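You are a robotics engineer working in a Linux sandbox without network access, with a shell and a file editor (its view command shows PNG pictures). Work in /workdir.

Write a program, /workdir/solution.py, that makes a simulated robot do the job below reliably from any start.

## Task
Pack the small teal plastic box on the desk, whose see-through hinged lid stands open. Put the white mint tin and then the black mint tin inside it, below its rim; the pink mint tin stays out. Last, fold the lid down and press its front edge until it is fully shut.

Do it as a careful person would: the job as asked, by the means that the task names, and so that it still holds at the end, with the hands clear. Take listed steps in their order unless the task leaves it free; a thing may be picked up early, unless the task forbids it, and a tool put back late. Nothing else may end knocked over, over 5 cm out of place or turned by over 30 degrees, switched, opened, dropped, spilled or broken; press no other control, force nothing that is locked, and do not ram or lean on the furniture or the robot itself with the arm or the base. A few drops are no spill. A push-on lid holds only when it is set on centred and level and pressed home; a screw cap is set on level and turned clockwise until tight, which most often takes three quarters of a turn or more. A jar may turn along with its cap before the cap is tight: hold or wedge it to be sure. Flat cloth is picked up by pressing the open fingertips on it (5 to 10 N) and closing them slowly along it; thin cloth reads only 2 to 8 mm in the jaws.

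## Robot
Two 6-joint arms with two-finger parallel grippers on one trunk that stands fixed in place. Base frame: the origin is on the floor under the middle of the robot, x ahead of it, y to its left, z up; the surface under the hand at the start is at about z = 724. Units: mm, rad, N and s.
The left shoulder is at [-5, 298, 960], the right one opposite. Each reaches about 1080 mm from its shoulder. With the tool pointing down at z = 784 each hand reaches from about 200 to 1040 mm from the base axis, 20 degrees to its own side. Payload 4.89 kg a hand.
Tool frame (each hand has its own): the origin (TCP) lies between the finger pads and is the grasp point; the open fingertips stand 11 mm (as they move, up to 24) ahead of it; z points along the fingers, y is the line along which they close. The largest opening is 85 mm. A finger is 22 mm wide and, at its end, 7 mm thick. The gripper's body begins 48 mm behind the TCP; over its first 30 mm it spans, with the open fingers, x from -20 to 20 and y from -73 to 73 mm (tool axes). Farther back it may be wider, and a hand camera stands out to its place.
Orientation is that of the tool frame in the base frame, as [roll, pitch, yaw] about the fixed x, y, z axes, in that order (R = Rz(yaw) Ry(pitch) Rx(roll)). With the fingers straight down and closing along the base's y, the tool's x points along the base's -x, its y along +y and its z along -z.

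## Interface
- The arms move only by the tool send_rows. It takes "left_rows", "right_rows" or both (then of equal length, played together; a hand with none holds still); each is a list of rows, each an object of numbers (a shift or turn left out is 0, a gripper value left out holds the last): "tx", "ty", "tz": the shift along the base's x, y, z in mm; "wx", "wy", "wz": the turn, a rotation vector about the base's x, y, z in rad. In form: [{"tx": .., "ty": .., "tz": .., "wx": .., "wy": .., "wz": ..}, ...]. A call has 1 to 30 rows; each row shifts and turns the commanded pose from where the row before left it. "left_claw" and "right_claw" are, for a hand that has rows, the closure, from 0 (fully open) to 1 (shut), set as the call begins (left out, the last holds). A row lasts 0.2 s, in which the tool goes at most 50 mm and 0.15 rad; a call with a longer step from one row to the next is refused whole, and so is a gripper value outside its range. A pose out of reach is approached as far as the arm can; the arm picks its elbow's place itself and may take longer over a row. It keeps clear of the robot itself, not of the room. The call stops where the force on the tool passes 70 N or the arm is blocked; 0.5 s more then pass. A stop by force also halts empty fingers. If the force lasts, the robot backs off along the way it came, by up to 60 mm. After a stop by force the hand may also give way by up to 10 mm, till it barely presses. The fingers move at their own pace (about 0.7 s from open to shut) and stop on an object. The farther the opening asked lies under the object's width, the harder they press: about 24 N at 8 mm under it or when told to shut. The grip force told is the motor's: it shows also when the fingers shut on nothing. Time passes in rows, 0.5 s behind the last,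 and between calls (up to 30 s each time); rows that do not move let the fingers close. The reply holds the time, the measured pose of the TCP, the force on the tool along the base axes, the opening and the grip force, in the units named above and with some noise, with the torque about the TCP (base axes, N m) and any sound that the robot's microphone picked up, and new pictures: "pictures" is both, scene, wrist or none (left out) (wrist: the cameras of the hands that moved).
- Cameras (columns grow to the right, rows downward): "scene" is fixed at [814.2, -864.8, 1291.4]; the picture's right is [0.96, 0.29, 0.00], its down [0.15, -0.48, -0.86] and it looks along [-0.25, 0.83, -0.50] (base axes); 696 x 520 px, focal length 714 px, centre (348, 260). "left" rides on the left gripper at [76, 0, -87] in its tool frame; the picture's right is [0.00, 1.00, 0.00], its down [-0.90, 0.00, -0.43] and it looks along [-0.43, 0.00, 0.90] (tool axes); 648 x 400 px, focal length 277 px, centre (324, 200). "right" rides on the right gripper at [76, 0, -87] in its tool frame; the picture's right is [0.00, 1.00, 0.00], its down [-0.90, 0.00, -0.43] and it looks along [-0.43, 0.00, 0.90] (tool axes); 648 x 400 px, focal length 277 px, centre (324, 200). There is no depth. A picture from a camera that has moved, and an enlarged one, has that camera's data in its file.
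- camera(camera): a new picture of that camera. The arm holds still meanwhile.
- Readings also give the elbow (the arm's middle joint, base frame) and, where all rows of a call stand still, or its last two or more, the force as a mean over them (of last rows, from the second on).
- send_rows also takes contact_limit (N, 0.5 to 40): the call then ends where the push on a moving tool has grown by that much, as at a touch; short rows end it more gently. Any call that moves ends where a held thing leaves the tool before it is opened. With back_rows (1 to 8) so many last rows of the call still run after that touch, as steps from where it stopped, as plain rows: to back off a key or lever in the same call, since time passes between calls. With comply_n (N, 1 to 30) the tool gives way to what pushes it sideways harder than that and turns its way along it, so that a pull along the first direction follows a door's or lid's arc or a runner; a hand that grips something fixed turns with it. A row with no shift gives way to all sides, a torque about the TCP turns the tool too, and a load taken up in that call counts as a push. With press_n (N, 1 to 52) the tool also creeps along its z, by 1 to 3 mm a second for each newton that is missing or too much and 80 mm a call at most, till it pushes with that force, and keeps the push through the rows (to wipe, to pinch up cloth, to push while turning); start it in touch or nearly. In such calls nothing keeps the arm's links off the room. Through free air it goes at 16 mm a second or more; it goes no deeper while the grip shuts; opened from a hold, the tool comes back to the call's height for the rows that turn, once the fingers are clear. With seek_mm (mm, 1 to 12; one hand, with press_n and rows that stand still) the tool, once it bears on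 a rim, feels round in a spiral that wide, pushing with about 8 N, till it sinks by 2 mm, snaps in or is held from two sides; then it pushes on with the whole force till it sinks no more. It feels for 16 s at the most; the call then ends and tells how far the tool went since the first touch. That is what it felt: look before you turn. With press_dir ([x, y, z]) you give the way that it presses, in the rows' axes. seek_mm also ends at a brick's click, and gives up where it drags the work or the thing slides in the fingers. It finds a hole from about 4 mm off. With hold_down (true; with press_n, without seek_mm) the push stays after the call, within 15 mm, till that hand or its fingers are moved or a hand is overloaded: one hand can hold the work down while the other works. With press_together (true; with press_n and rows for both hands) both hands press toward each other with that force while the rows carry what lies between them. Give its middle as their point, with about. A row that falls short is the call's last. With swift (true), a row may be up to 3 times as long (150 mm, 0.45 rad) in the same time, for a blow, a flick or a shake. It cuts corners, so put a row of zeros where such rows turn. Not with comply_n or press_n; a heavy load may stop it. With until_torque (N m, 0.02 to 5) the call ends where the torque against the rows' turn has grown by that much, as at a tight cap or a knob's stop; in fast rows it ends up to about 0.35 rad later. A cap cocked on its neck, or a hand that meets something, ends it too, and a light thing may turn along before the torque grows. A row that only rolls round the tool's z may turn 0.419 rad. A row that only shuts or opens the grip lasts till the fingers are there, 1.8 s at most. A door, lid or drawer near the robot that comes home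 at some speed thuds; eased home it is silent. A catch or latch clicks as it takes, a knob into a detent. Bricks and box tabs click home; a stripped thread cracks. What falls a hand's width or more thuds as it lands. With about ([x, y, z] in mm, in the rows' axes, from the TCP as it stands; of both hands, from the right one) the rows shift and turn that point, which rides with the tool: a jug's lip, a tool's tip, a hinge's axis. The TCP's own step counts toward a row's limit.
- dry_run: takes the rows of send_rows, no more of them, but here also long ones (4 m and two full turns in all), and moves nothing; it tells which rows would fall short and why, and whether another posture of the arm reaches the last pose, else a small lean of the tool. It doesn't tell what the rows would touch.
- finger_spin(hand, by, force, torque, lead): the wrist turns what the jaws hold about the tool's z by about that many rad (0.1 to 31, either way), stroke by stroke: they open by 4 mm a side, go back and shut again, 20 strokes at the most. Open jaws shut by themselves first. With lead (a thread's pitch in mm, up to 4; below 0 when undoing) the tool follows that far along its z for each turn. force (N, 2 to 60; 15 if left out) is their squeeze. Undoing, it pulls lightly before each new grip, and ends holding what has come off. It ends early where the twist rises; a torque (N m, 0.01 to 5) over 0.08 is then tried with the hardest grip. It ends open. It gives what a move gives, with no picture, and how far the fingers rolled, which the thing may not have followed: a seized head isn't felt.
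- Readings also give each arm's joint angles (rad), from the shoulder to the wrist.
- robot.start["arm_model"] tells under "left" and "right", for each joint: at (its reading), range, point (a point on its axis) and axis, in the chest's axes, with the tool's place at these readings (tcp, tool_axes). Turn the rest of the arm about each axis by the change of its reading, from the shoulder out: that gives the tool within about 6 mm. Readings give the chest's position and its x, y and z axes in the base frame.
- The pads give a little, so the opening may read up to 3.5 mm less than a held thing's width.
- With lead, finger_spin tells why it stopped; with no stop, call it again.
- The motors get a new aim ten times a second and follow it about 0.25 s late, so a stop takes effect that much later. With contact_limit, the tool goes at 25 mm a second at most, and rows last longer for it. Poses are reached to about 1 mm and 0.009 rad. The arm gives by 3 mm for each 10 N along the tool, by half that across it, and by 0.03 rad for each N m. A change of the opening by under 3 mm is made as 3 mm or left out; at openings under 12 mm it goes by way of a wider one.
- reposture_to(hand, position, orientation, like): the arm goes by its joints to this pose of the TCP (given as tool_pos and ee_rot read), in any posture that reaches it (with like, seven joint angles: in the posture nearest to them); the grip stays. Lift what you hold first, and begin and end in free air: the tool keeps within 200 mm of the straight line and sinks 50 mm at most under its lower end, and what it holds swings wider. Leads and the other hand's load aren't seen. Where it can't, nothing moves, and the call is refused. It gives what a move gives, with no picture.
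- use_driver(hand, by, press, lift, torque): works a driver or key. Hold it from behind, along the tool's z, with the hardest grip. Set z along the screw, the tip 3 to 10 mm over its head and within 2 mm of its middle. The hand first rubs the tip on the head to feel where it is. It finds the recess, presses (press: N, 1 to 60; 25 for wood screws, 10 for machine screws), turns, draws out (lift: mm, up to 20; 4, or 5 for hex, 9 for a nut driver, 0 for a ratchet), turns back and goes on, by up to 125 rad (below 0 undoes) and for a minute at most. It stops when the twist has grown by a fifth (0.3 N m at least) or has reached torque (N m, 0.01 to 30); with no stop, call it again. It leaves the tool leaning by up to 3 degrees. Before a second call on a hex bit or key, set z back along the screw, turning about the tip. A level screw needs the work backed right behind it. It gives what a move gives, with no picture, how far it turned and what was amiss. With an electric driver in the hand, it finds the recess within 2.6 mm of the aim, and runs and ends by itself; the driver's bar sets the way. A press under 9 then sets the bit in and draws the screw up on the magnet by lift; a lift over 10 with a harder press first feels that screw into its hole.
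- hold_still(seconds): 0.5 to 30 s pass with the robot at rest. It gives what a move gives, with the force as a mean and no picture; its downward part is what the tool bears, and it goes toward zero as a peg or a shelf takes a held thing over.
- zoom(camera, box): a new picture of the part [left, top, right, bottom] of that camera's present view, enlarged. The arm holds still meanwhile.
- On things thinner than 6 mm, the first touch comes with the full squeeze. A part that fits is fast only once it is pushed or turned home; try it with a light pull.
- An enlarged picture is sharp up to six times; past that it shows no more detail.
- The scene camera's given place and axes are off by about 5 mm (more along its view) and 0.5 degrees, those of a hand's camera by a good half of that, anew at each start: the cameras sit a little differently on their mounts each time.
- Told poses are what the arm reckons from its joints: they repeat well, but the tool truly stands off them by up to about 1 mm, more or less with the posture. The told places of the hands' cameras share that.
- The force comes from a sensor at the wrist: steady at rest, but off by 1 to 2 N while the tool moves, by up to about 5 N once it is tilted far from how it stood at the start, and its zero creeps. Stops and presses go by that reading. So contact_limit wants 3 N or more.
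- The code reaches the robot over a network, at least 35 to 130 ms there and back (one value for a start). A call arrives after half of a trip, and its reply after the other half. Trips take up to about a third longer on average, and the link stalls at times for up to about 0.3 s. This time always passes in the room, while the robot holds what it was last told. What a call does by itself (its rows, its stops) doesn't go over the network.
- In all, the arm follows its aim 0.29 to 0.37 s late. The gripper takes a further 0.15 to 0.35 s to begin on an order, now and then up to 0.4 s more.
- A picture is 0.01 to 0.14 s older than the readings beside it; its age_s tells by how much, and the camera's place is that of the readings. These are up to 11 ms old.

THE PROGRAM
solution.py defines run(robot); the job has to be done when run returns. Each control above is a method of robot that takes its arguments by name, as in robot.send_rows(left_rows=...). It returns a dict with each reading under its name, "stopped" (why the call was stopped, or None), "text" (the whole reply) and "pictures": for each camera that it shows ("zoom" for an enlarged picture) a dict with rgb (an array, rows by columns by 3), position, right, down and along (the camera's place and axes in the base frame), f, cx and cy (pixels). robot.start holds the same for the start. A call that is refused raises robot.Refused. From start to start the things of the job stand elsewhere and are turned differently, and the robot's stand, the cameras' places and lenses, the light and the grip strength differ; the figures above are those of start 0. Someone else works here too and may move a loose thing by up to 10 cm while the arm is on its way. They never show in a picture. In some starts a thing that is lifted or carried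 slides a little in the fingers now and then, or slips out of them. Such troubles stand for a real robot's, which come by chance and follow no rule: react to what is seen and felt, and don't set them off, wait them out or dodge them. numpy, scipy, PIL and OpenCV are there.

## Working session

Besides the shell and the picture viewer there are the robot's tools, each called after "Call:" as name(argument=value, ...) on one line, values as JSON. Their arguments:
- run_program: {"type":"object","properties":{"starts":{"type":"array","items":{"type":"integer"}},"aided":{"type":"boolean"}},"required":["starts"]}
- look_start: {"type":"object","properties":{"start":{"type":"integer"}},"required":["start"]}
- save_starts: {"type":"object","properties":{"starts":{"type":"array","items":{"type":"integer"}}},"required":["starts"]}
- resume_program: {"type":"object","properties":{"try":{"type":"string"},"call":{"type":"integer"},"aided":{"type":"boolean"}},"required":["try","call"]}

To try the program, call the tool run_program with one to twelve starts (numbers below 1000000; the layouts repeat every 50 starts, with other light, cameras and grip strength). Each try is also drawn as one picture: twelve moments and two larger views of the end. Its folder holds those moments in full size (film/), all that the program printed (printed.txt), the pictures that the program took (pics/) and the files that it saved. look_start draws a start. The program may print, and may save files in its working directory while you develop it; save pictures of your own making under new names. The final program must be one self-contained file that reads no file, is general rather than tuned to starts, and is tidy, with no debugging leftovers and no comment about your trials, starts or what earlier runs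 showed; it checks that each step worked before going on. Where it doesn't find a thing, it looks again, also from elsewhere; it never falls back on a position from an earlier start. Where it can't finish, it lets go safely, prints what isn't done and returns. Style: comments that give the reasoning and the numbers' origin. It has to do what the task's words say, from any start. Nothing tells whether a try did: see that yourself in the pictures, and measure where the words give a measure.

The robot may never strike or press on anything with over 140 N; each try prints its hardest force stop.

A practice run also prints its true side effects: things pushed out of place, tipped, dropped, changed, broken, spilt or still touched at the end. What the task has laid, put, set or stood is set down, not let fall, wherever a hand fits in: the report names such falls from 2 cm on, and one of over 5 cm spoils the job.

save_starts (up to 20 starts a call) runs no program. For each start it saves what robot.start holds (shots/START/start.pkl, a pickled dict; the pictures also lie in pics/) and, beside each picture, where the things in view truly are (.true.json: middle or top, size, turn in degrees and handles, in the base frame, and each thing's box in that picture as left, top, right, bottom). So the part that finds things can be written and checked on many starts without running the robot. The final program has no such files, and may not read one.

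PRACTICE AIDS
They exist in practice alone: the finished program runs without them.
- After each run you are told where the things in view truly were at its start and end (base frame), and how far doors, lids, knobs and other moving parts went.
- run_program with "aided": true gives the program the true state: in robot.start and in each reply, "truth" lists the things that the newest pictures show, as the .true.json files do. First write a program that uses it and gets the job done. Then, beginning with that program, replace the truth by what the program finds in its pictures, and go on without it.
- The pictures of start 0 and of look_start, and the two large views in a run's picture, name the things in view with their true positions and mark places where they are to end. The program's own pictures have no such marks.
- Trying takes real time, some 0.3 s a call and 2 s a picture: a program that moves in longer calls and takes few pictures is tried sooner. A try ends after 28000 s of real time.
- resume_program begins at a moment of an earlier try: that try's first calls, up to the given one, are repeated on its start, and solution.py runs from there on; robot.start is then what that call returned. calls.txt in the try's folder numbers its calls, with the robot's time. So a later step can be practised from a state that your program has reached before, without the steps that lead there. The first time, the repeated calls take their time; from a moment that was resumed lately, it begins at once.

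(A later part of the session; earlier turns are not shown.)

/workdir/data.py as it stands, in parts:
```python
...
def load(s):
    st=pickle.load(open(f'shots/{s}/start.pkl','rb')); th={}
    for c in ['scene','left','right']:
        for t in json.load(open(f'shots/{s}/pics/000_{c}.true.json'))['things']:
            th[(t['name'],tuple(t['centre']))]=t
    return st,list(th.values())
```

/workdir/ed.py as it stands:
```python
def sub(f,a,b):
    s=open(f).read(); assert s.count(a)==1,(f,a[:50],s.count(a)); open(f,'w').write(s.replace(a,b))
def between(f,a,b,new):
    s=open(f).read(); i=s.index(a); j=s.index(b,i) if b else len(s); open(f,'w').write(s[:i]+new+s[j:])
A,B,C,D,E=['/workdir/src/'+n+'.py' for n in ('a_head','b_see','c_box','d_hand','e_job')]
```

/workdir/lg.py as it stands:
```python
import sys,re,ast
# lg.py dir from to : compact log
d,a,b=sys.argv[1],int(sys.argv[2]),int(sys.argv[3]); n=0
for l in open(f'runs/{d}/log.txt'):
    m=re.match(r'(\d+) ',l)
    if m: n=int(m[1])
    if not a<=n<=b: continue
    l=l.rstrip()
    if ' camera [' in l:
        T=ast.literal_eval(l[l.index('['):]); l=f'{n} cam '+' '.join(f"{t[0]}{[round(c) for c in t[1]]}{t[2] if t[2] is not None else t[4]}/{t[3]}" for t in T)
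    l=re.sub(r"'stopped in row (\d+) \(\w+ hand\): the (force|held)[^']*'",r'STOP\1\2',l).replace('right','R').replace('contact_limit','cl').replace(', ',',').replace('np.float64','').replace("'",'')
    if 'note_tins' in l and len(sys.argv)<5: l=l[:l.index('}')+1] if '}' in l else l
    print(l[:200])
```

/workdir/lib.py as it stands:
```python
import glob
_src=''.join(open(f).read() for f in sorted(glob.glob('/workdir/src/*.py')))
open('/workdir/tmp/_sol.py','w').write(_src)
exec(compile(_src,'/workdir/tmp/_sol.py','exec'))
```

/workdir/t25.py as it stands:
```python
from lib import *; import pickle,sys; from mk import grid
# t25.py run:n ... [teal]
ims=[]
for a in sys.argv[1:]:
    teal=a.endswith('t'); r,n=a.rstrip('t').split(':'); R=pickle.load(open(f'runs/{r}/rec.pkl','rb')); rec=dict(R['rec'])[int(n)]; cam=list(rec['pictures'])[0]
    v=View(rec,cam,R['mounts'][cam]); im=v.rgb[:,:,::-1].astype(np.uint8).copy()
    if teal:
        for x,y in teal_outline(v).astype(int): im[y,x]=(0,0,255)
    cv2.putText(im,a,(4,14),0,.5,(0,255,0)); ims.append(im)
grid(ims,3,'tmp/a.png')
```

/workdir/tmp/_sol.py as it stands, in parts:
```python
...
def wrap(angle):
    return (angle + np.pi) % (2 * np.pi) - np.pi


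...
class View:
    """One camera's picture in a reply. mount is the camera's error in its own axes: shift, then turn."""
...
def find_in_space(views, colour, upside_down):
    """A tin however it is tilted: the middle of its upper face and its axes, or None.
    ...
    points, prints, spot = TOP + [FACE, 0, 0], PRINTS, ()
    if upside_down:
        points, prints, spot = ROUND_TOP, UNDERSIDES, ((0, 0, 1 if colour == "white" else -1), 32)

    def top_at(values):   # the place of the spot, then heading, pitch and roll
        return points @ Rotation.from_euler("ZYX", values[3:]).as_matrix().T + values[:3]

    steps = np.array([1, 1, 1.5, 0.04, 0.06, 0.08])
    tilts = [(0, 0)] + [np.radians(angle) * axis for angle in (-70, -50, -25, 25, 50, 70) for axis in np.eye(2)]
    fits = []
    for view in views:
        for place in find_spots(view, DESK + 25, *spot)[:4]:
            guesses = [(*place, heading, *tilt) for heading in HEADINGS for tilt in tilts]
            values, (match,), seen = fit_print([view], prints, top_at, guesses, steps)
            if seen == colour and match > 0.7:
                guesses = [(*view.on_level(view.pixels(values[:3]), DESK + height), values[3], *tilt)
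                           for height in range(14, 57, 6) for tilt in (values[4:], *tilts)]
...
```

Call:
run_program(starts=[10,13,21,12,4,25,27], aided=true)

```text
start 10: the program ran to its end; ended at 204 s after 101 calls; force stops 0; side effects: none; picture: runs/013_start10/film.png
truly, at the start (base frame, mm): mint tin middle [709.0, 114.0, 732.0], turned 50.0 degrees; buttons box middle [757.0, -249.0, 745.0], turned -165.0 degrees; mint tin middle [723.0, 27.0, 732.0], turned 104.0 degrees; buttons box lid middle [768.0, -293.0, 808.0], turned to 100.0 degrees (shut 0.0, open 110.0); cup lid middle [710.0, 270.0, 894.0], turned 180.0 degrees; takeaway cup middle [710.0, 270.0, 805.0], turned 180.0 degrees; bottle cap middle [810.0, -450.0, 876.0], turned 180.0 degrees; drinking bottle middle [810.0, -450.0, 806.0], turned 180.0 degrees; small card box middle [820.0, 300.0, 767.0], turned -150.0 degrees
truly, at the end (base frame, mm): mint tin middle [761.0, -247.0, 736.0], turned 104.0 degrees; buttons box middle [759.0, -249.0, 745.0], turned -166.0 degrees; mint tin middle [762.0, -255.0, 750.0], turned 105.0 degrees; buttons box lid middle [758.0, -245.0, 767.0], turned to -0.0 degrees (shut 0.0, open 110.0); bottle cap middle [810.0, -450.0, 876.0], turned 180.0 degrees; drinking bottle middle [810.0, -450.0, 806.0], turned 180.0 degrees; computer mouse middle [980.0, -250.0, 746.0], turned -160.0 degrees; mouse mat middle [990.0, -280.0, 726.0], turned -176.0 degrees; mint tin middle [870.0, 50.0, 732.0], turned -160.0 degrees; cup lid middle [710.0, 270.0, 894.0], turned 180.0 degrees; portable speaker volume dial middle [940.0, -518.0, 796.0], turned to 0.0 degrees (shut 0.0, open 180.0); laptop lid middle [1036.0, 10.0, 859.0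], turned to -0.0 degrees (shut 0.0, open 115.0); laptop middle [1037.0, 10.0, 848.0], turned -90.0 degrees; laptop stand middle [1029.0, 10.0, 789.0], turned -90.0 degrees; portable speaker middle [980.0, -515.0, 754.0], turned -175.0 degrees; takeaway cup middle [710.0, 270.0, 805.0], turned 180.0 degrees
truly, parts that move: buttons box lid turns from 0 (shut) to 110 (open) degrees: 100 at the start, -0 to 100 on the way, -0 at the end; portable speaker volume dial turns from 0 (shut) to 180 (open) degrees: 0 at the start, 0 to 0 on the way, 0 at the end; portable speaker power button slides from 0 (shut) to 2 (open) mm: -0 at the start, -0 to -0 on the way, -0 at the end; hair clip jaw turns from 0 (shut) to 30 (open) degrees: -0 at the start, -0 to -0 on the way, -0 at the end; laptop lid turns from 0 (shut) to 115 (open) degrees: -0 at the start, -0 to -0 on the way, -0 at the end; desk lamp head turns from 0 (shut) to 60 (open) degrees: 48 at the start, 48 to 48 on the way, 48 at the end; desk lamp power button slides from 0 (shut) to 2 (open) mm: -0 at the start, -0 to -0 on the way, -0 at the end
Trying again: the tin slipped out of the fingers
Trying again: the tin slipped out of the fingers
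Done: both tins are in the box and its lid is shut.

start 13: the program ran to its end; ended at 206 s after 95 calls; force stops 0; side effects: none; picture: runs/013_start13/film.png
truly, at the start (base frame, mm): mint tin middle [668.0, -18.0, 732.0], turned 37.0 degrees; buttons box middle [770.0, -315.0, 745.0], turned 97.0 degrees; mint tin middle [793.0, -178.0, 732.0], turned 166.0 degrees; buttons box lid middle [725.0, -321.0, 808.0], turned to 100.0 degrees (shut 0.0, open 110.0); cup lid middle [660.0, 270.0, 894.0], turned 180.0 degrees; bottle cap middle [760.0, -450.0, 876.0], turned 180.0 degrees; takeaway cup middle [660.0, 270.0, 805.0], turned 180.0 degrees; drinking bottle middle [760.0, -450.0, 806.0], turned 180.0 degrees; desk lamp head middle [949.0, 285.0, 1045.0], turned to 48.0 degrees (shut 0.0, open 60.0); small card box middle [770.0, 300.0, 767.0], turned -150.0 degrees; mint tin middle [820.0, 50.0, 732.0], turned -160.0 degrees; portable speaker volume dial middle [890.0, -518.0, 796.0], turned to 0.0 degrees (shut 0.0, open 180.0)
truly, at the end (base frame, mm): mint tin middle [774.0, -300.0, 736.0], turned 7.0 degrees; buttons box middle [771.0, -315.0, 745.0], turned 97.0 degrees; mint tin middle [765.0, -314.0, 750.0], turned 7.0 degrees; buttons box lid middle [775.0, -315.0, 767.0], turned to -0.0 degrees (shut 0.0, open 110.0); bottle cap middle [760.0, -450.0, 876.0], turned 180.0 degrees; drinking bottle middle [760.0, -450.0, 806.0], turned 180.0 degrees; computer mouse middle [930.0, -250.0, 746.0], turned -160.0 degrees; mouse mat middle [940.0, -280.0, 726.0], turned -176.0 degrees; portable speaker volume dial middle [890.0, -518.0, 796.0], turned to 0.0 degrees (shut 0.0, open 180.0); portable speaker middle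 [930.0, -515.0, 754.0], turned -175.0 degrees; portable speaker power button middle [990.0, -510.0, 786.0], slid to -0.0 (shut 0.0, open 2.0); cup lid middle [660.0, 270.0, 894.0], turned 180.0 degrees; laptop lid middle [986.0, 10.0, 859.0], turned to -0.0 degrees (shut 0.0, open 115.0); hair clip jaw middle [751.0, -630.0, 732.0], turned to -0.0 degrees (shut 0.0, open 30.0); takeaway cup middle [660.0, 270.0, 805.0], turned 180.0 degrees; hair clip middle [750.0, -630.0, 728.0], turned 180.0 degrees
truly, parts that move: buttons box lid turns from 0 (shut) to 110 (open) degrees: 100 at the start, -0 to 100.1 on the way, -0 at the end; desk lamp head turns from 0 (shut) to 60 (open) degrees: 48 at the start, 48 to 48 on the way, 48 at the end; portable speaker volume dial turns from 0 (shut) to 180 (open) degrees: 0 at the start, 0 to 0 on the way, 0 at the end; portable speaker power button slides from 0 (shut) to 2 (open) mm: -0 at the start, -0 to -0 on the way, -0 at the end; laptop lid turns from 0 (shut) to 115 (open) degrees: -0 at the start, -0 to -0 on the way, -0 at the end; hair clip jaw turns from 0 (shut) to 30 (open) degrees: -0 at the start, -0 to -0 on the way, -0 at the end; desk lamp power button slides from 0 (shut) to 2 (open) mm: -0 at the start, -0 to -0 on the way, -0 at the end
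Trying again: the tin slipped out of the fingers
Trying again: the tin slipped out of the fingers
Done: both tins are in the box and its lid is shut.

start 21: the program ran to its end; ended at 945 s after 482 calls; force stops 0; side effects: none; picture: runs/013_start21/film.png
truly, at the start (base frame, mm): mint tin middle [664.0, 138.0, 732.0], turned -38.0 degrees; buttons box middle [714.0, -169.0, 745.0], turned -135.0 degrees; mint tin middle [635.0, 33.0, 732.0], turned 126.0 degrees; buttons box lid middle [746.0, -201.0, 808.0], turned to 100.0 degrees (shut 0.0, open 110.0); cup lid middle [660.0, 320.0, 894.0], turned 180.0 degrees; takeaway cup middle [660.0, 320.0, 805.0], turned 180.0 degrees; bottle cap middle [760.0, -400.0, 876.0], turned 180.0 degrees; small card box middle [770.0, 350.0, 767.0], turned -150.0 degrees; mint tin middle [820.0, 100.0, 732.0], turned -160.0 degrees; drinking bottle middle [760.0, -400.0, 806.0], turned 180.0 degrees; laptop lid middle [986.0, 60.0, 859.0], turned to -0.0 degrees (shut 0.0, open 115.0); laptop middle [987.0, 60.0, 848.0], turned -90.0 degrees; laptop stand middle [979.0, 60.0, 789.0], turned -90.0 degrees; desk lamp power button middle [935.0, 335.0, 746.0], slid to -0.0 (shut 0.0, open 2.0)
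truly, at the end (base frame, mm): mint tin middle [716.0, -176.0, 736.0], turned 134.0 degrees; buttons box middle [715.0, -170.0, 745.0], turned -135.0 degrees; mint tin middle [658.0, -120.0, 750.0], turned 140.0 degrees; buttons box lid middle [747.0, -202.0, 808.0], turned to 100.0 degrees (shut 0.0, open 110.0); bottle cap middle [760.0, -400.0, 876.0], turned 180.0 degrees; drinking bottle middle [760.0, -400.0, 806.0], turned 180.0 degrees; computer mouse middle [930.0, -200.0, 746.0], turned -160.0 degrees; cup lid middle [660.0, 320.0, 894.0], turned 180.0 degrees; mouse mat middle [940.0, -230.0, 726.0], turned -176.0 degrees; mint tin middle [820.0, 100.0, 732.0], turned -160.0 degrees; laptop lid middle [986.0, 60.0, 859.0], turned to -0.0 degrees (shut 0.0, open 115.0); takeaway cup middle [660.0, 320.0, 805.0], turned 180.0 degrees; laptop middle [987.0, 60.0, 848.0], turned -90.0 degrees; laptop stand middle [979.0, 60.0, 789.0], turned -90.0 degrees; portable speaker middle [930.0, -465.0, 754.0], turned -175.0 degrees; portable speaker power button middle [990.0, -460.0, 786.0], slid to -0.0 (shut 0.0, open 2.0)
truly, parts that move: buttons box lid turns from 0 (shut) to 110 (open) degrees: 100 at the start, 100 to 100 on the way, 100 at the end; laptop lid turns from 0 (shut) to 115 (open) degrees: -0 at the start, -0 to -0 on the way, -0 at the end; desk lamp power button slides from 0 (shut) to 2 (open) mm: -0 at the start, -0 to -0 on the way, -0 at the end; portable speaker volume dial turns from 0 (shut) to 180 (open) degrees: 0 at the start, 0 to 0 on the way, 0 at the end; hair clip jaw turns from 0 (shut) to 30 (open) degrees: -0 at the start, -0 to -0 on the way, -0 at the end; portable speaker power button slides from 0 (shut) to 2 (open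) mm: -0 at the start, -0 to -0 on the way, -0 at the end
Trying again: the tin slipped out of the fingers
Trying again: the tin slipped out of the fingers
Trying again: the black tin isn't seen where it was last
Trying again: the black tin isn't seen where it was last
Trying again: the black tin isn't seen where it was last
Trying again: the black tin isn't seen where it was last
Trying again: the black tin isn't seen where it was last
Trying again: the black tin isn't seen where it was last
Trying again: the black tin isn't seen where it was last
Trying again: the black tin isn't seen where it was last
Trying again: the black tin isn't seen where it was last
Trying again: the black tin isn't seen where it was last
Trying again: the black tin isn't seen where it was last
Trying again: the black tin isn't seen where it was last
Trying again: the black tin isn't seen where it was last
Trying again: the black tin isn't seen where it was last
Trying again: the black tin isn't seen where it was last
Not done: the black tin could not be put into the box. In the box: white. The lid isn't shut.

start 12: the program ran to its end; ended at 898 s after 462 calls; force stops 0; side effects: none; picture: runs/013_start12/film.png
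truly, at the start (base frame, mm): mint tin middle [693.0, 190.0, 732.0], turned 29.0 degrees; buttons box middle [732.0, -121.0, 745.0], turned -158.0 degrees; mint tin middle [804.0, -9.0, 732.0], turned 27.0 degrees; buttons box lid middle [749.0, -163.0, 808.0], turned to 100.0 degrees (shut 0.0, open 110.0); cup lid middle [710.0, 320.0, 894.0], turned 180.0 degrees; bottle cap middle [810.0, -400.0, 876.0], turned 180.0 degrees; takeaway cup middle [710.0, 320.0, 805.0], turned 180.0 degrees; drinking bottle middle [810.0, -400.0, 806.0], turned 180.0 degrees; small card box middle [820.0, 350.0, 767.0], turned -150.0 degrees
truly, at the end (base frame, mm): mint tin middle [702.0, -49.0, 750.0], turned 112.0 degrees; buttons box middle [732.0, -121.0, 745.0], turned -158.0 degrees; mint tin middle [804.0, -9.0, 732.0], turned 27.0 degrees; buttons box lid middle [749.0, -163.0, 808.0], turned to 100.0 degrees (shut 0.0, open 110.0); bottle cap middle [810.0, -400.0, 876.0], turned 180.0 degrees; drinking bottle middle [810.0, -400.0, 806.0], turned 180.0 degrees; computer mouse middle [980.0, -200.0, 746.0], turned -160.0 degrees; mint tin middle [870.0, 100.0, 732.0], turned -160.0 degrees; cup lid middle [710.0, 320.0, 894.0], turned 180.0 degrees; mouse mat middle [990.0, -230.0, 726.0], turned -176.0 degrees; laptop lid middle [1036.0, 60.0, 859.0], turned to -0.0 degrees (shut 0.0, open 115.0); laptop middle [1037.0, 60.0, 848.0], turned -90.0 degrees; laptop stand middle [1029.0, 60.0, 789.0], turned -90.0 degrees; takeaway cup middle [710.0, 320.0, 805.0], turned 180.0 degrees
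truly, parts that move: buttons box lid turns from 0 (shut) to 110 (open) degrees: 100 at the start, 100 to 100 on the way, 100 at the end; hair clip jaw turns from 0 (shut) to 30 (open) degrees: -0 at the start, -0 to -0 on the way, -0 at the end; portable speaker volume dial turns from 0 (shut) to 180 (open) degrees: 0 at the start, 0 to 0 on the way, 0 at the end; portable speaker power button slides from 0 (shut) to 2 (open) mm: -0 at the start, -0 to -0 on the way, -0 at the end; laptop lid turns from 0 (shut) to 115 (open) degrees: -0 at the start, -0 to -0 on the way, -0 at the end; desk lamp power button slides from 0 (shut) to 2 (open) mm: -0 at the start, -0 to -0 on the way, -0 at the end
Trying again: the tin slipped out of the fingers
Trying again: the white tin isn't seen where it was last
Trying again: the white tin isn't seen where it was last
Trying again: the white tin isn't seen where it was last
Trying again: the white tin isn't seen where it was last
Trying again: the white tin isn't seen where it was last
Trying again: the white tin isn't seen where it was last
Trying again: the white tin isn't seen where it was last
Trying again: the white tin isn't seen where it was last
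Trying again: the white tin isn't seen where it was last
Trying again: the white tin isn't seen where it was last
Trying again: the white tin isn't seen where it was last
Trying again: the white tin isn't seen where it was last
Trying again: the white tin isn't seen where it was last
Trying again: the white tin isn't seen where it was last
Trying again: the white tin isn't seen where it was last
Not done: the white tin could not be put into the box. In the box: no tin. The lid isn't shut.

start 4: the program ran to its end; ended at 164 s after 79 calls; force stops 0; side effects: none; picture: runs/013_start4/film.png
truly, at the start (base frame, mm): mint tin middle [703.0, 171.0, 732.0], turned 74.0 degrees; buttons box middle [716.0, -59.0, 745.0], turned -86.0 degrees; mint tin middle [639.0, 59.0, 732.0], turned -50.0 degrees; buttons box lid middle [761.0, -56.0, 808.0], turned to 100.0 degrees (shut 0.0, open 110.0); bottle cap middle [760.0, -400.0, 876.0], turned 180.0 degrees; cup lid middle [660.0, 320.0, 894.0], turned 180.0 degrees; drinking bottle middle [760.0, -400.0, 806.0], turned 180.0 degrees; takeaway cup middle [660.0, 320.0, 805.0], turned 180.0 degrees; portable speaker volume dial middle [890.0, -469.0, 796.0], turned to 0.0 degrees (shut 0.0, open 180.0); desk lamp head middle [950.0, 335.0, 1045.0], turned to 48.0 degrees (shut 0.0, open 60.0); small card box middle [770.0, 350.0, 767.0], turned -150.0 degrees; hair clip jaw middle [750.0, -580.0, 732.0], turned to -0.0 degrees (shut 0.0, open 30.0); mint tin middle [820.0, 100.0, 732.0], turned -160.0 degrees; hair clip middle [750.0, -580.0, 728.0], turned 180.0 degrees; portable speaker middle [930.0, -465.0, 754.0], turned -175.0 degrees; computer mouse middle [930.0, -200.0, 746.0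], turned -160.0 degrees
truly, at the end (base frame, mm): mint tin middle [717.0, -56.0, 736.0], turned -6.0 degrees; buttons box middle [716.0, -58.0, 745.0], turned -87.0 degrees; mint tin middle [718.0, -47.0, 750.0], turned 16.0 degrees; buttons box lid middle [712.0, -58.0, 767.0], turned to -0.0 degrees (shut 0.0, open 110.0); mint tin middle [820.0, 100.0, 732.0], turned -160.0 degrees; cup lid middle [660.0, 320.0, 894.0], turned 180.0 degrees; laptop lid middle [986.0, 60.0, 859.0], turned to -0.0 degrees (shut 0.0, open 115.0); laptop middle [987.0, 60.0, 848.0], turned -90.0 degrees; laptop stand middle [979.0, 60.0, 789.0], turned -90.0 degrees; computer mouse middle [930.0, -200.0, 746.0], turned -160.0 degrees; bottle cap middle [760.0, -400.0, 876.0], turned 180.0 degrees; takeaway cup middle [660.0, 320.0, 805.0], turned 180.0 degrees; mouse mat middle [940.0, -230.0, 726.0], turned -176.0 degrees; drinking bottle middle [760.0, -400.0, 806.0], turned 180.0 degrees
truly, parts that move: buttons box lid turns from 0 (shut) to 110 (open) degrees: 100 at the start, -0 to 100 on the way, -0 at the end; portable speaker volume dial turns from 0 (shut) to 180 (open) degrees: 0 at the start, 0 to 0 on the way, 0 at the end; desk lamp head turns from 0 (shut) to 60 (open) degrees: 48 at the start, 48 to 48 on the way, 48 at the end; hair clip jaw turns from 0 (shut) to 30 (open) degrees: -0 at the start, -0 to -0 on the way, -0 at the end; portable speaker power button slides from 0 (shut) to 2 (open) mm: -0 at the start, -0 to -0 on the way, -0 at the end; laptop lid turns from 0 (shut) to 115 (open) degrees: -0 at the start, -0 to -0 on the way, -0 at the end; desk lamp power button slides from 0 (shut) to 2 (open) mm: -0 at the start, -0 to -0 on the way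, -0 at the end
Trying again: the tin slipped out of the fingers
Trying again: the tin slipped out of the fingers
Done: both tins are in the box and its lid is shut.

start 25: the program ran to its end; ended at 190 s after 96 calls; force stops 0; side effects: none; picture: runs/013_start25/film.png
truly, at the start (base frame, mm): mint tin middle [697.0, 110.0, 732.0], turned 116.0 degrees; buttons box middle [695.0, -296.0, 745.0], turned -47.0 degrees; mint tin middle [616.0, -107.0, 732.0], turned -14.0 degrees; buttons box lid middle [728.0, -265.0, 808.0], turned to 100.0 degrees (shut 0.0, open 110.0); cup lid middle [660.0, 270.0, 894.0], turned 180.0 degrees; takeaway cup middle [660.0, 270.0, 805.0], turned 180.0 degrees; bottle cap middle [760.0, -450.0, 876.0], turned 180.0 degrees; drinking bottle middle [760.0, -450.0, 806.0], turned 180.0 degrees; small card box middle [770.0, 300.0, 767.0], turned -150.0 degrees; mint tin middle [820.0, 50.0, 732.0], turned -160.0 degrees; desk lamp head middle [949.0, 285.0, 1045.0], turned to 48.0 degrees (shut 0.0, open 60.0)
truly, at the end (base frame, mm): mint tin middle [693.0, -290.0, 736.0], turned 43.0 degrees; buttons box middle [696.0, -296.0, 745.0], turned -47.0 degrees; mint tin middle [686.0, -291.0, 750.0], turned 43.0 degrees; buttons box lid middle [693.0, -299.0, 767.0], turned to -0.0 degrees (shut 0.0, open 110.0); bottle cap middle [760.0, -450.0, 876.0], turned 180.0 degrees; drinking bottle middle [760.0, -450.0, 806.0], turned 180.0 degrees; computer mouse middle [930.0, -250.0, 746.0], turned -160.0 degrees; portable speaker volume dial middle [890.0, -518.0, 796.0], turned to 0.0 degrees (shut 0.0, open 180.0); cup lid middle [660.0, 270.0, 894.0], turned 180.0 degrees; mouse mat middle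 [940.0, -280.0, 726.0], turned -176.0 degrees; portable speaker middle [930.0, -515.0, 754.0], turned -175.0 degrees; takeaway cup middle [660.0, 270.0, 805.0], turned 180.0 degrees; portable speaker power button middle [990.0, -510.0, 786.0], slid to -0.0 (shut 0.0, open 2.0); mint tin middle [820.0, 50.0, 732.0], turned -160.0 degrees
truly, parts that move: buttons box lid turns from 0 (shut) to 110 (open) degrees: 100 at the start, -0 to 100 on the way, -0 at the end; desk lamp head turns from 0 (shut) to 60 (open) degrees: 48 at the start, 48 to 48 on the way, 48 at the end; portable speaker volume dial turns from 0 (shut) to 180 (open) degrees: 0 at the start, 0 to 0 on the way, 0 at the end; portable speaker power button slides from 0 (shut) to 2 (open) mm: -0 at the start, -0 to -0 on the way, -0 at the end; laptop lid turns from 0 (shut) to 115 (open) degrees: -0 at the start, -0 to -0 on the way, -0 at the end; hair clip jaw turns from 0 (shut) to 30 (open) degrees: -0 at the start, -0 to -0 on the way, -0 at the end; desk lamp power button slides from 0 (shut) to 2 (open) mm: -0 at the start, -0 to -0 on the way, -0 at the end
Trying again: the tin slipped out of the fingers
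Trying again: the black tin is no longer where it lay
Trying again: the tin slipped out of the fingers
Done: both tins are in the box and its lid is shut.

start 27: the program ran to its end; ended at 219 s after 105 calls; force stops 0; side effects: none; picture: runs/013_start27/film.png
truly, at the start (base frame, mm): mint tin middle [627.0, 71.0, 732.0], turned 96.0 degrees; buttons box middle [758.0, -293.0, 745.0], turned 94.0 degrees; mint tin middle [662.0, -90.0, 732.0], turned -9.0 degrees; buttons box lid middle [713.0, -297.0, 808.0], turned to 100.0 degrees (shut 0.0, open 110.0); bottle cap middle [760.0, -450.0, 876.0], turned 180.0 degrees; drinking bottle middle [760.0, -450.0, 806.0], turned 180.0 degrees; cup lid middle [660.0, 270.0, 894.0], turned 180.0 degrees; hair clip jaw middle [750.0, -630.0, 732.0], turned to -0.0 degrees (shut 0.0, open 30.0); takeaway cup middle [660.0, 270.0, 805.0], turned 180.0 degrees; hair clip middle [750.0, -630.0, 728.0], turned 180.0 degrees; portable speaker volume dial middle [890.0, -519.0, 796.0], turned to 0.0 degrees (shut 0.0, open 180.0); mint tin middle [820.0, 50.0, 732.0], turned -160.0 degrees; portable speaker middle [930.0, -515.0, 754.0], turned -175.0 degrees; small card box middle [770.0, 300.0, 767.0], turned -150.0 degrees
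truly, at the end (base frame, mm): mint tin middle [763.0, -293.0, 736.0], turned 5.0 degrees; buttons box middle [758.0, -294.0, 745.0], turned 94.0 degrees; mint tin middle [758.0, -279.0, 750.0], turned -176.0 degrees; buttons box lid middle [762.0, -293.0, 767.0], turned to -0.0 degrees (shut 0.0, open 110.0); bottle cap middle [760.0, -450.0, 876.0], turned 180.0 degrees; drinking bottle middle [760.0, -450.0, 806.0], turned 180.0 degrees; computer mouse middle [930.0, -250.0, 746.0], turned -160.0 degrees; mouse mat middle [940.0, -280.0, 726.0], turned -176.0 degrees; portable speaker volume dial middle [890.0, -519.0, 796.0], turned to 0.0 degrees (shut 0.0, open 180.0); portable speaker middle [930.0, -515.0, 754.0], turned -175.0 degrees; cup lid middle [660.0, 270.0, 894.0], turned 180.0 degrees; portable speaker power button middle [990.0, -510.0, 786.0], slid to -0.0 (shut 0.0, open 2.0); laptop lid middle [986.0, 10.0, 859.0], turned to -0.0 degrees (shut 0.0, open 115.0); laptop middle [987.0, 10.0, 848.0], turned -90.0 degrees; laptop stand middle [979.0, 10.0, 789.0], turned -90.0 degrees; takeaway cup middle [660.0, 270.0, 805.0], turned 180.0 degrees
truly, parts that move: buttons box lid turns from 0 (shut) to 110 (open) degrees: 100 at the start, -0 to 100 on the way, -0 at the end; hair clip jaw turns from 0 (shut) to 30 (open) degrees: -0 at the start, -0 to -0 on the way, -0 at the end; portable speaker volume dial turns from 0 (shut) to 180 (open) degrees: 0 at the start, 0 to 0 on the way, 0 at the end; portable speaker power button slides from 0 (shut) to 2 (open) mm: -0 at the start, -0 to -0 on the way, -0 at the end; laptop lid turns from 0 (shut) to 115 (open) degrees: -0 at the start, -0 to -0 on the way, -0 at the end; desk lamp power button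 slides from 0 (shut) to 2 (open) mm: -0 at the start, -0 to -0 on the way, -0 at the end
Trying again: stopped in row 15 (right hand): the held thing left the tool; the commanded pose is now the measured one
Trying again: the hand met something on its way down to the white tin
Trying again: the tin slipped out of the fingers
Done: both tins are in the box and its lid is shut.
```

```bash
cd /workdir && for s in 10 13 21 12 4 25 27; do echo "--- $s"; python3 lg.py 013_start$s 0 125 | grep -E "##|== examine|== nudge|feels|press_lid|check_box" | cut -c1-130; done; python3 lg.py 013_start12 0 70 | grep cam | cut -c1-50 | tail -17; python3 lg.py 013_start21 55 100 | grep cam | cut -c1-100
```

```text
--- 10
  == check_box (np.int64(0),np.int64(0))
  ## dropped at [54.  0.] 795
  == examine (white,False,True,([730.6,-152.6,734.7],[100.0,1.0],6,[0.9,0.9,0.9,0.9]))
  == check_box (np.int64(0),np.int64(0))
  == examine (white,True,True,([757.6,-247.1,739.1],[2.0,-0.0],12,[0.94,0.92,0.92,0.9]))
  == check_box (np.int64(0),np.int64(0))
  ## dropped at [24.  0.] 795
  == nudge ([747.6,-242.7,1.8],[759.6,-248.0,1.8],6)
  == examine (black,False,False,([748.2,-245.1,765.0],[7.0,8.0],26,[0.84,0.94,0.94,0.93]))
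  == examine (black,True,False,([761.3,-254.9,755.9],[-7.0,-2.0],0,[0.95,0.94,0.94,0.95]))
  == press_lid ((795.8),(792.8),True,26)
--- 13
  == check_box (np.int64(0),np.int64(0))
  ## dropped at [19. 45.] 794
  == nudge ([783.8,-268.6,0.2],[766.9,-327.5,0.2],6)
  == examine (white,False,False,([781.3,-269.1,778.0],[26.0,44.0],1,[0.89,0.89,0.89,0.88]))
  == examine (white,True,False,([773.1,-298.3,743.0],[6.0,16.0],5,[0.8,0.78,0.78,0.79]))
  == check_box (np.int64(0),np.int64(0))
  ## dropped at [19. 24.] 795
  == nudge ([785.7,-289.6,0.2],[765.2,-322.5,0.2],6)
  == examine (black,False,False,([783.3,-290.0,778.0],[24.0,23.0],1,[0.96,0.96,0.96,0.95]))
  == examine (black,True,False,([764.5,-314.5,756.0],[-5.0,1.0],0,[0.96,0.96,0.96,0.96]))
  == press_lid ((796.1),(793.0),True,15)
--- 21
  == check_box (np.int64(0),np.int64(0))
  ## dropped at [32. -0.] 794
  == examine (white,True,True,([715.5,-174.6,742.3],[-3.0,4.0],10,[0.9,0.9,0.91,0.81]))
  == check_box (np.int64(0),np.int64(0))
  ## dropped at [61.  0.] 794
  == feels_packed False
  == feels_packed False
  == feels_packed False
--- 12
  == check_box (np.int64(0),np.int64(0))
  ## dropped at [61. -0.] 795
  == feels_packed False
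  == feels_packed False
  == feels_packed False
--- 4
  == check_box (np.int64(0),np.int64(0))
  ## dropped at [ 19. -41.] 794
  == nudge ([695.1,-23.2,3.2],[717.0,-69.5,3.2],6)
  == examine (white,False,False,([697.6,-23.0,778.2],[17.0,-38.0],1,[0.9,0.9,0.9,0.9]))
  == examine (white,True,False,([717.4,-56.0,742.9],[-1.0,-2.0],2,[0.84,0.85,0.82,0.83]))
  == check_box (np.int64(0),np.int64(0))
  ## dropped at [ 19. -17.] 794
  == examine (black,True,False,([718.1,-47.3,756.1],[-2.0,-11.0],1,[0.97,0.97,0.97,0.97]))
  == press_lid ((794.4),(792.7),True,15)
--- 25
  == check_box (np.int64(0),np.int64(0))
  ## dropped at [ 17. -14.] 795
  == examine (white,True,False,([691.8,-289.9,741.3],[-2.0,-7.0],2,[0.83,0.83,0.83,0.85]))
  == check_box (np.int64(0),np.int64(0))
  == examine (black,False,False,([653.2,-173.7,738.2],[-53.0,-118.0],3,[0.97,0.97,0.96,0.96]))
  == check_box (np.int64(0),np.int64(0))
  ## dropped at [ 19. -38.] 795
  == nudge ([656.5,-281.6,3.9],[701.7,-303.1,3.9],6)
  == examine (black,False,False,([658.3,-279.9,778.2],[17.0,-37.0],0,[0.96,0.96,0.96,0.96]))
  == examine (black,True,False,([685.9,-291.4,755.8],[4.0,-10.0],0,[0.96,0.96,0.96,0.96]))
  == press_lid ((796.2),(793.2),True,26)
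--- 27
  == check_box (np.int64(0),np.int64(0))
  == examine (white,False,False,([711.0,9.3,739.2],[-26.0,306.0],3,[0.9,0.9,0.92,0.92]))
  == examine (white,False,False,([751.2,-69.9,738.5],[9.0,224.0],2,[0.91,0.9,0.89,0.89]))
  == check_box (np.int64(0),np.int64(0))
  == examine (white,True,False,([762.9,-294.9,742.4],[5.0,-0.0],2,[0.83,0.83,0.83,0.83]))
  == check_box (np.int64(0),np.int64(0))
  ## dropped at [17. 23.] 796
  == examine (black,True,False,([758.5,-280.2,756.0],[3.0,15.0],0,[0.95,0.96,0.96,0.95]))
  == press_lid ((796.4),(793.3),True,26)
35 cam tin[702,-49,750]112.0/90 box[732,-121,745]-
37 cam tin[702,-49,750]112.0/90 box[732,-121,745]-
39 cam tin[702,-49,750]112.0/90 box[732,-121,745]-
44 cam tin[702,-49,750]112.0/90 box[732,-121,745]-
46 cam tin[702,-49,750]112.0/90 box[732,-121,745]-
48 cam tin[702,-49,750]112.0/90 box[732,-121,745]-
50 cam tin[702,-49,750]112.0/90 box[732,-121,745]-
52 cam tin[702,-49,750]112.0/90 box[732,-121,745]-
54 cam tin[702,-49,750]112.0/90 box[732,-121,745]-
56 cam tin[702,-49,750]112.0/90 box[732,-121,745]-
58 cam tin[702,-49,750]112.0/90 box[732,-121,745]-
60 cam tin[702,-49,750]112.0/90 box[732,-121,745]-
61 cam tin[702,-49,750]112.0/90 box[732,-121,745]-
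63 cam tin[702,-49,750]112.0/90 box[732,-121,745]-
65 cam tin[702,-49,750]112.0/90 box[732,-121,745]-
67 cam tin[702,-49,750]112.0/90 box[732,-121,745]-
69 cam tin[702,-49,750]112.0/90 box[732,-121,745]-
55 cam tin[716,-176,736]134.0/180 box[715,-170,745]-135.0/0 tin[658,-120,750]140.0/90 lid[747,-202,8
57 cam tin[716,-176,736]134.0/180 box[715,-170,745]-135.0/0 tin[658,-120,750]140.0/90 lid[747,-202,8
59 cam tin[716,-176,736]134.0/180 box[715,-170,745]-135.0/0 tin[658,-120,750]140.0/90 lid[747,-202,8
64 cam tin[716,-176,736]134.0/180 box[715,-170,745]-135.0/0 tin[658,-120,750]140.0/90 lid[747,-202,8
66 cam tin[716,-176,736]134.0/180 box[715,-170,745]-135.0/0 tin[658,-120,750]140.0/90 lid[747,-202,8
68 cam tin[716,-176,736]134.0/180 box[715,-170,745]-135.0/0 tin[658,-120,750]140.0/90 lid[747,-202,8
70 cam tin[716,-176,736]134.0/180 box[715,-170,745]-135.0/0 tin[658,-120,750]140.0/90 lid[747,-202,8
72 cam tin[716,-176,736]134.0/180 box[715,-170,745]-135.0/0 tin[658,-120,750]140.0/90 lid[747,-202,8
74 cam tin[716,-176,736]134.0/180 box[715,-170,745]-135.0/0 tin[658,-120,750]140.0/90 lid[747,-202,8
76 cam tin[716,-176,736]134.0/180 box[715,-170,745]-135.0/0 tin[658,-120,750]140.0/90 lid[747,-202,8
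78 cam tin[716,-176,736]134.0/180 box[715,-170,745]-135.0/0 tin[658,-120,750]140.0/90 lid[747,-202,8
80 cam tin[716,-176,736]134.0/180 box[715,-170,745]-135.0/0 tin[658,-120,750]140.0/90 lid[747,-202,8
81 cam tin[716,-176,736]134.0/180 box[715,-170,745]-135.0/0 tin[658,-120,750]140.0/90 lid[747,-202,8
83 cam tin[716,-176,736]134.0/180 box[715,-170,745]-135.0/0 tin[658,-120,750]140.0/90 lid[747,-202,8
85 cam tin[716,-176,736]134.0/180 box[715,-170,745]-135.0/0 tin[658,-120,750]140.0/90 lid[747,-202,8
87 cam tin[716,-176,736]134.0/180 box[715,-170,745]-135.0/0 tin[658,-120,750]140.0/90 lid[747,-202,8
89 cam tin[716,-176,736]134.0/180 box[715,-170,745]-135.0/0 tin[658,-120,750]140.0/90 lid[747,-202,8
94 cam tin[716,-176,736]134.0/180 box[715,-170,745]-135.0/0 tin[658,-120,750]140.0/90 lid[747,-202,8
96 cam tin[716,-176,736]134.0/180 box[715,-170,745]-135.0/0 tin[658,-120,750]140.0/90 lid[747,-202,8
98 cam tin[716,-176,736]134.0/180 box[715,-170,745]-135.0/0 tin[658,-120,750]140.0/90 lid[747,-202,8
100 cam tin[716,-176,736]134.0/180 box[715,-170,745]-135.0/0 tin[658,-120,750]140.0/90 lid[747,-202,
```

```bash
cd /workdir && python3 - <<'EOF'
from ed import *
sub(B,"for angle in (-70, -50, -25, 25, 50, 70)","for angle in (-90, -70, -50, -25, 25, 50, 70, 90)")
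EOF
cat > t26.py <<'EOF'
from lib import *; import pickle,time,sys
np.set_printoptions(suppress=True)
for a in sys.argv[1:]:
    r,n,cnt,c,ud=a.split(':'); R=pickle.load(open(f'runs/{r}/rec.pkl','rb')); rec=dict(R['rec']); ns=[k for k in rec if k!='start' and k>=int(n)][:int(cnt)]
    views=[View(rec[n],cam,R['mounts'][cam]) for n in ns for cam in rec[n]['pictures']]
    print(a,[(t['centre'],t.get('yaw'),t.get('tilt')) for t in rec[ns[0]]['truth'] if 'mint' in t['name']][:2])
    t=time.time(); f=find_in_space(views,c,int(ud))
    for v,m,_ in sorted(find_in_space.fits,key=lambda f:-np.sum(f[1]**3))[:4]: print('   ',v[:3].round(1),np.degrees(wrap(v[3:])).round(),m.round(2))
    print('  ',round(time.time()-t,1))
EOF
python3 t26.py 013_start12:33:4:white:0 013_start12:44:10:white:0 013_start21:53:4:black:0 013_start21:64:10:black:0; python3 t25.py 013_start12:33 013_start12:37 013_start12:39 013_start12:52 013_start21:55 013_start21:57
```

```text
013_start12:33:4:white:0 [([702.0, -49.0, 750.0], 112.0, 90), ([804.0, -9.0, 732.0], 27.0, 0)]
   1.2
013_start12:44:10:white:0 [([702.0, -49.0, 750.0], 112.0, 90), ([804.0, -9.0, 732.0], 27.0, 0)]
    [696.1 -44.5 748.5] [ 23.  -1. -90.] [ 0.04 -0.43 -0.42 -0.12  0.89  0.85  0.9  -0.43 -0.36  0.85]
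    [696.1 -44.5 748.5] [ 23.  -1. -90.] [ 0.04 -0.43 -0.42 -0.12  0.89  0.85  0.9  -0.43 -0.36  0.85]
    [696.1 -44.5 748.5] [ 23.  -1. -90.] [ 0.04 -0.43 -0.42 -0.12  0.89  0.85  0.9  -0.43 -0.36  0.85]
    [696.1 -44.5 748.5] [ 23.  -1. -90.] [ 0.04 -0.43 -0.42 -0.12  0.89  0.85  0.9  -0.43 -0.36  0.85]
   3.6
013_start21:53:4:black:0 [([716.0, -176.0, 736.0], 134.0, 180), ([658.0, -120.0, 750.0], 140.0, 90)]
   0.4
013_start21:64:10:black:0 [([716.0, -176.0, 736.0], 134.0, 180), ([658.0, -120.0, 750.0], 140.0, 90)]
    [ 655.4 -111.8  749.9] [-129.    2.  -90.] [-0.14 -0.13 -0.2   0.31  0.94  0.72  0.93 -0.06 -0.12 -0.15]
    [ 655.4 -111.8  750. ] [-129.    2.   90.] [-0.14 -0.13 -0.2   0.31  0.94  0.72  0.93 -0.06 -0.12 -0.15]
   1.8
```

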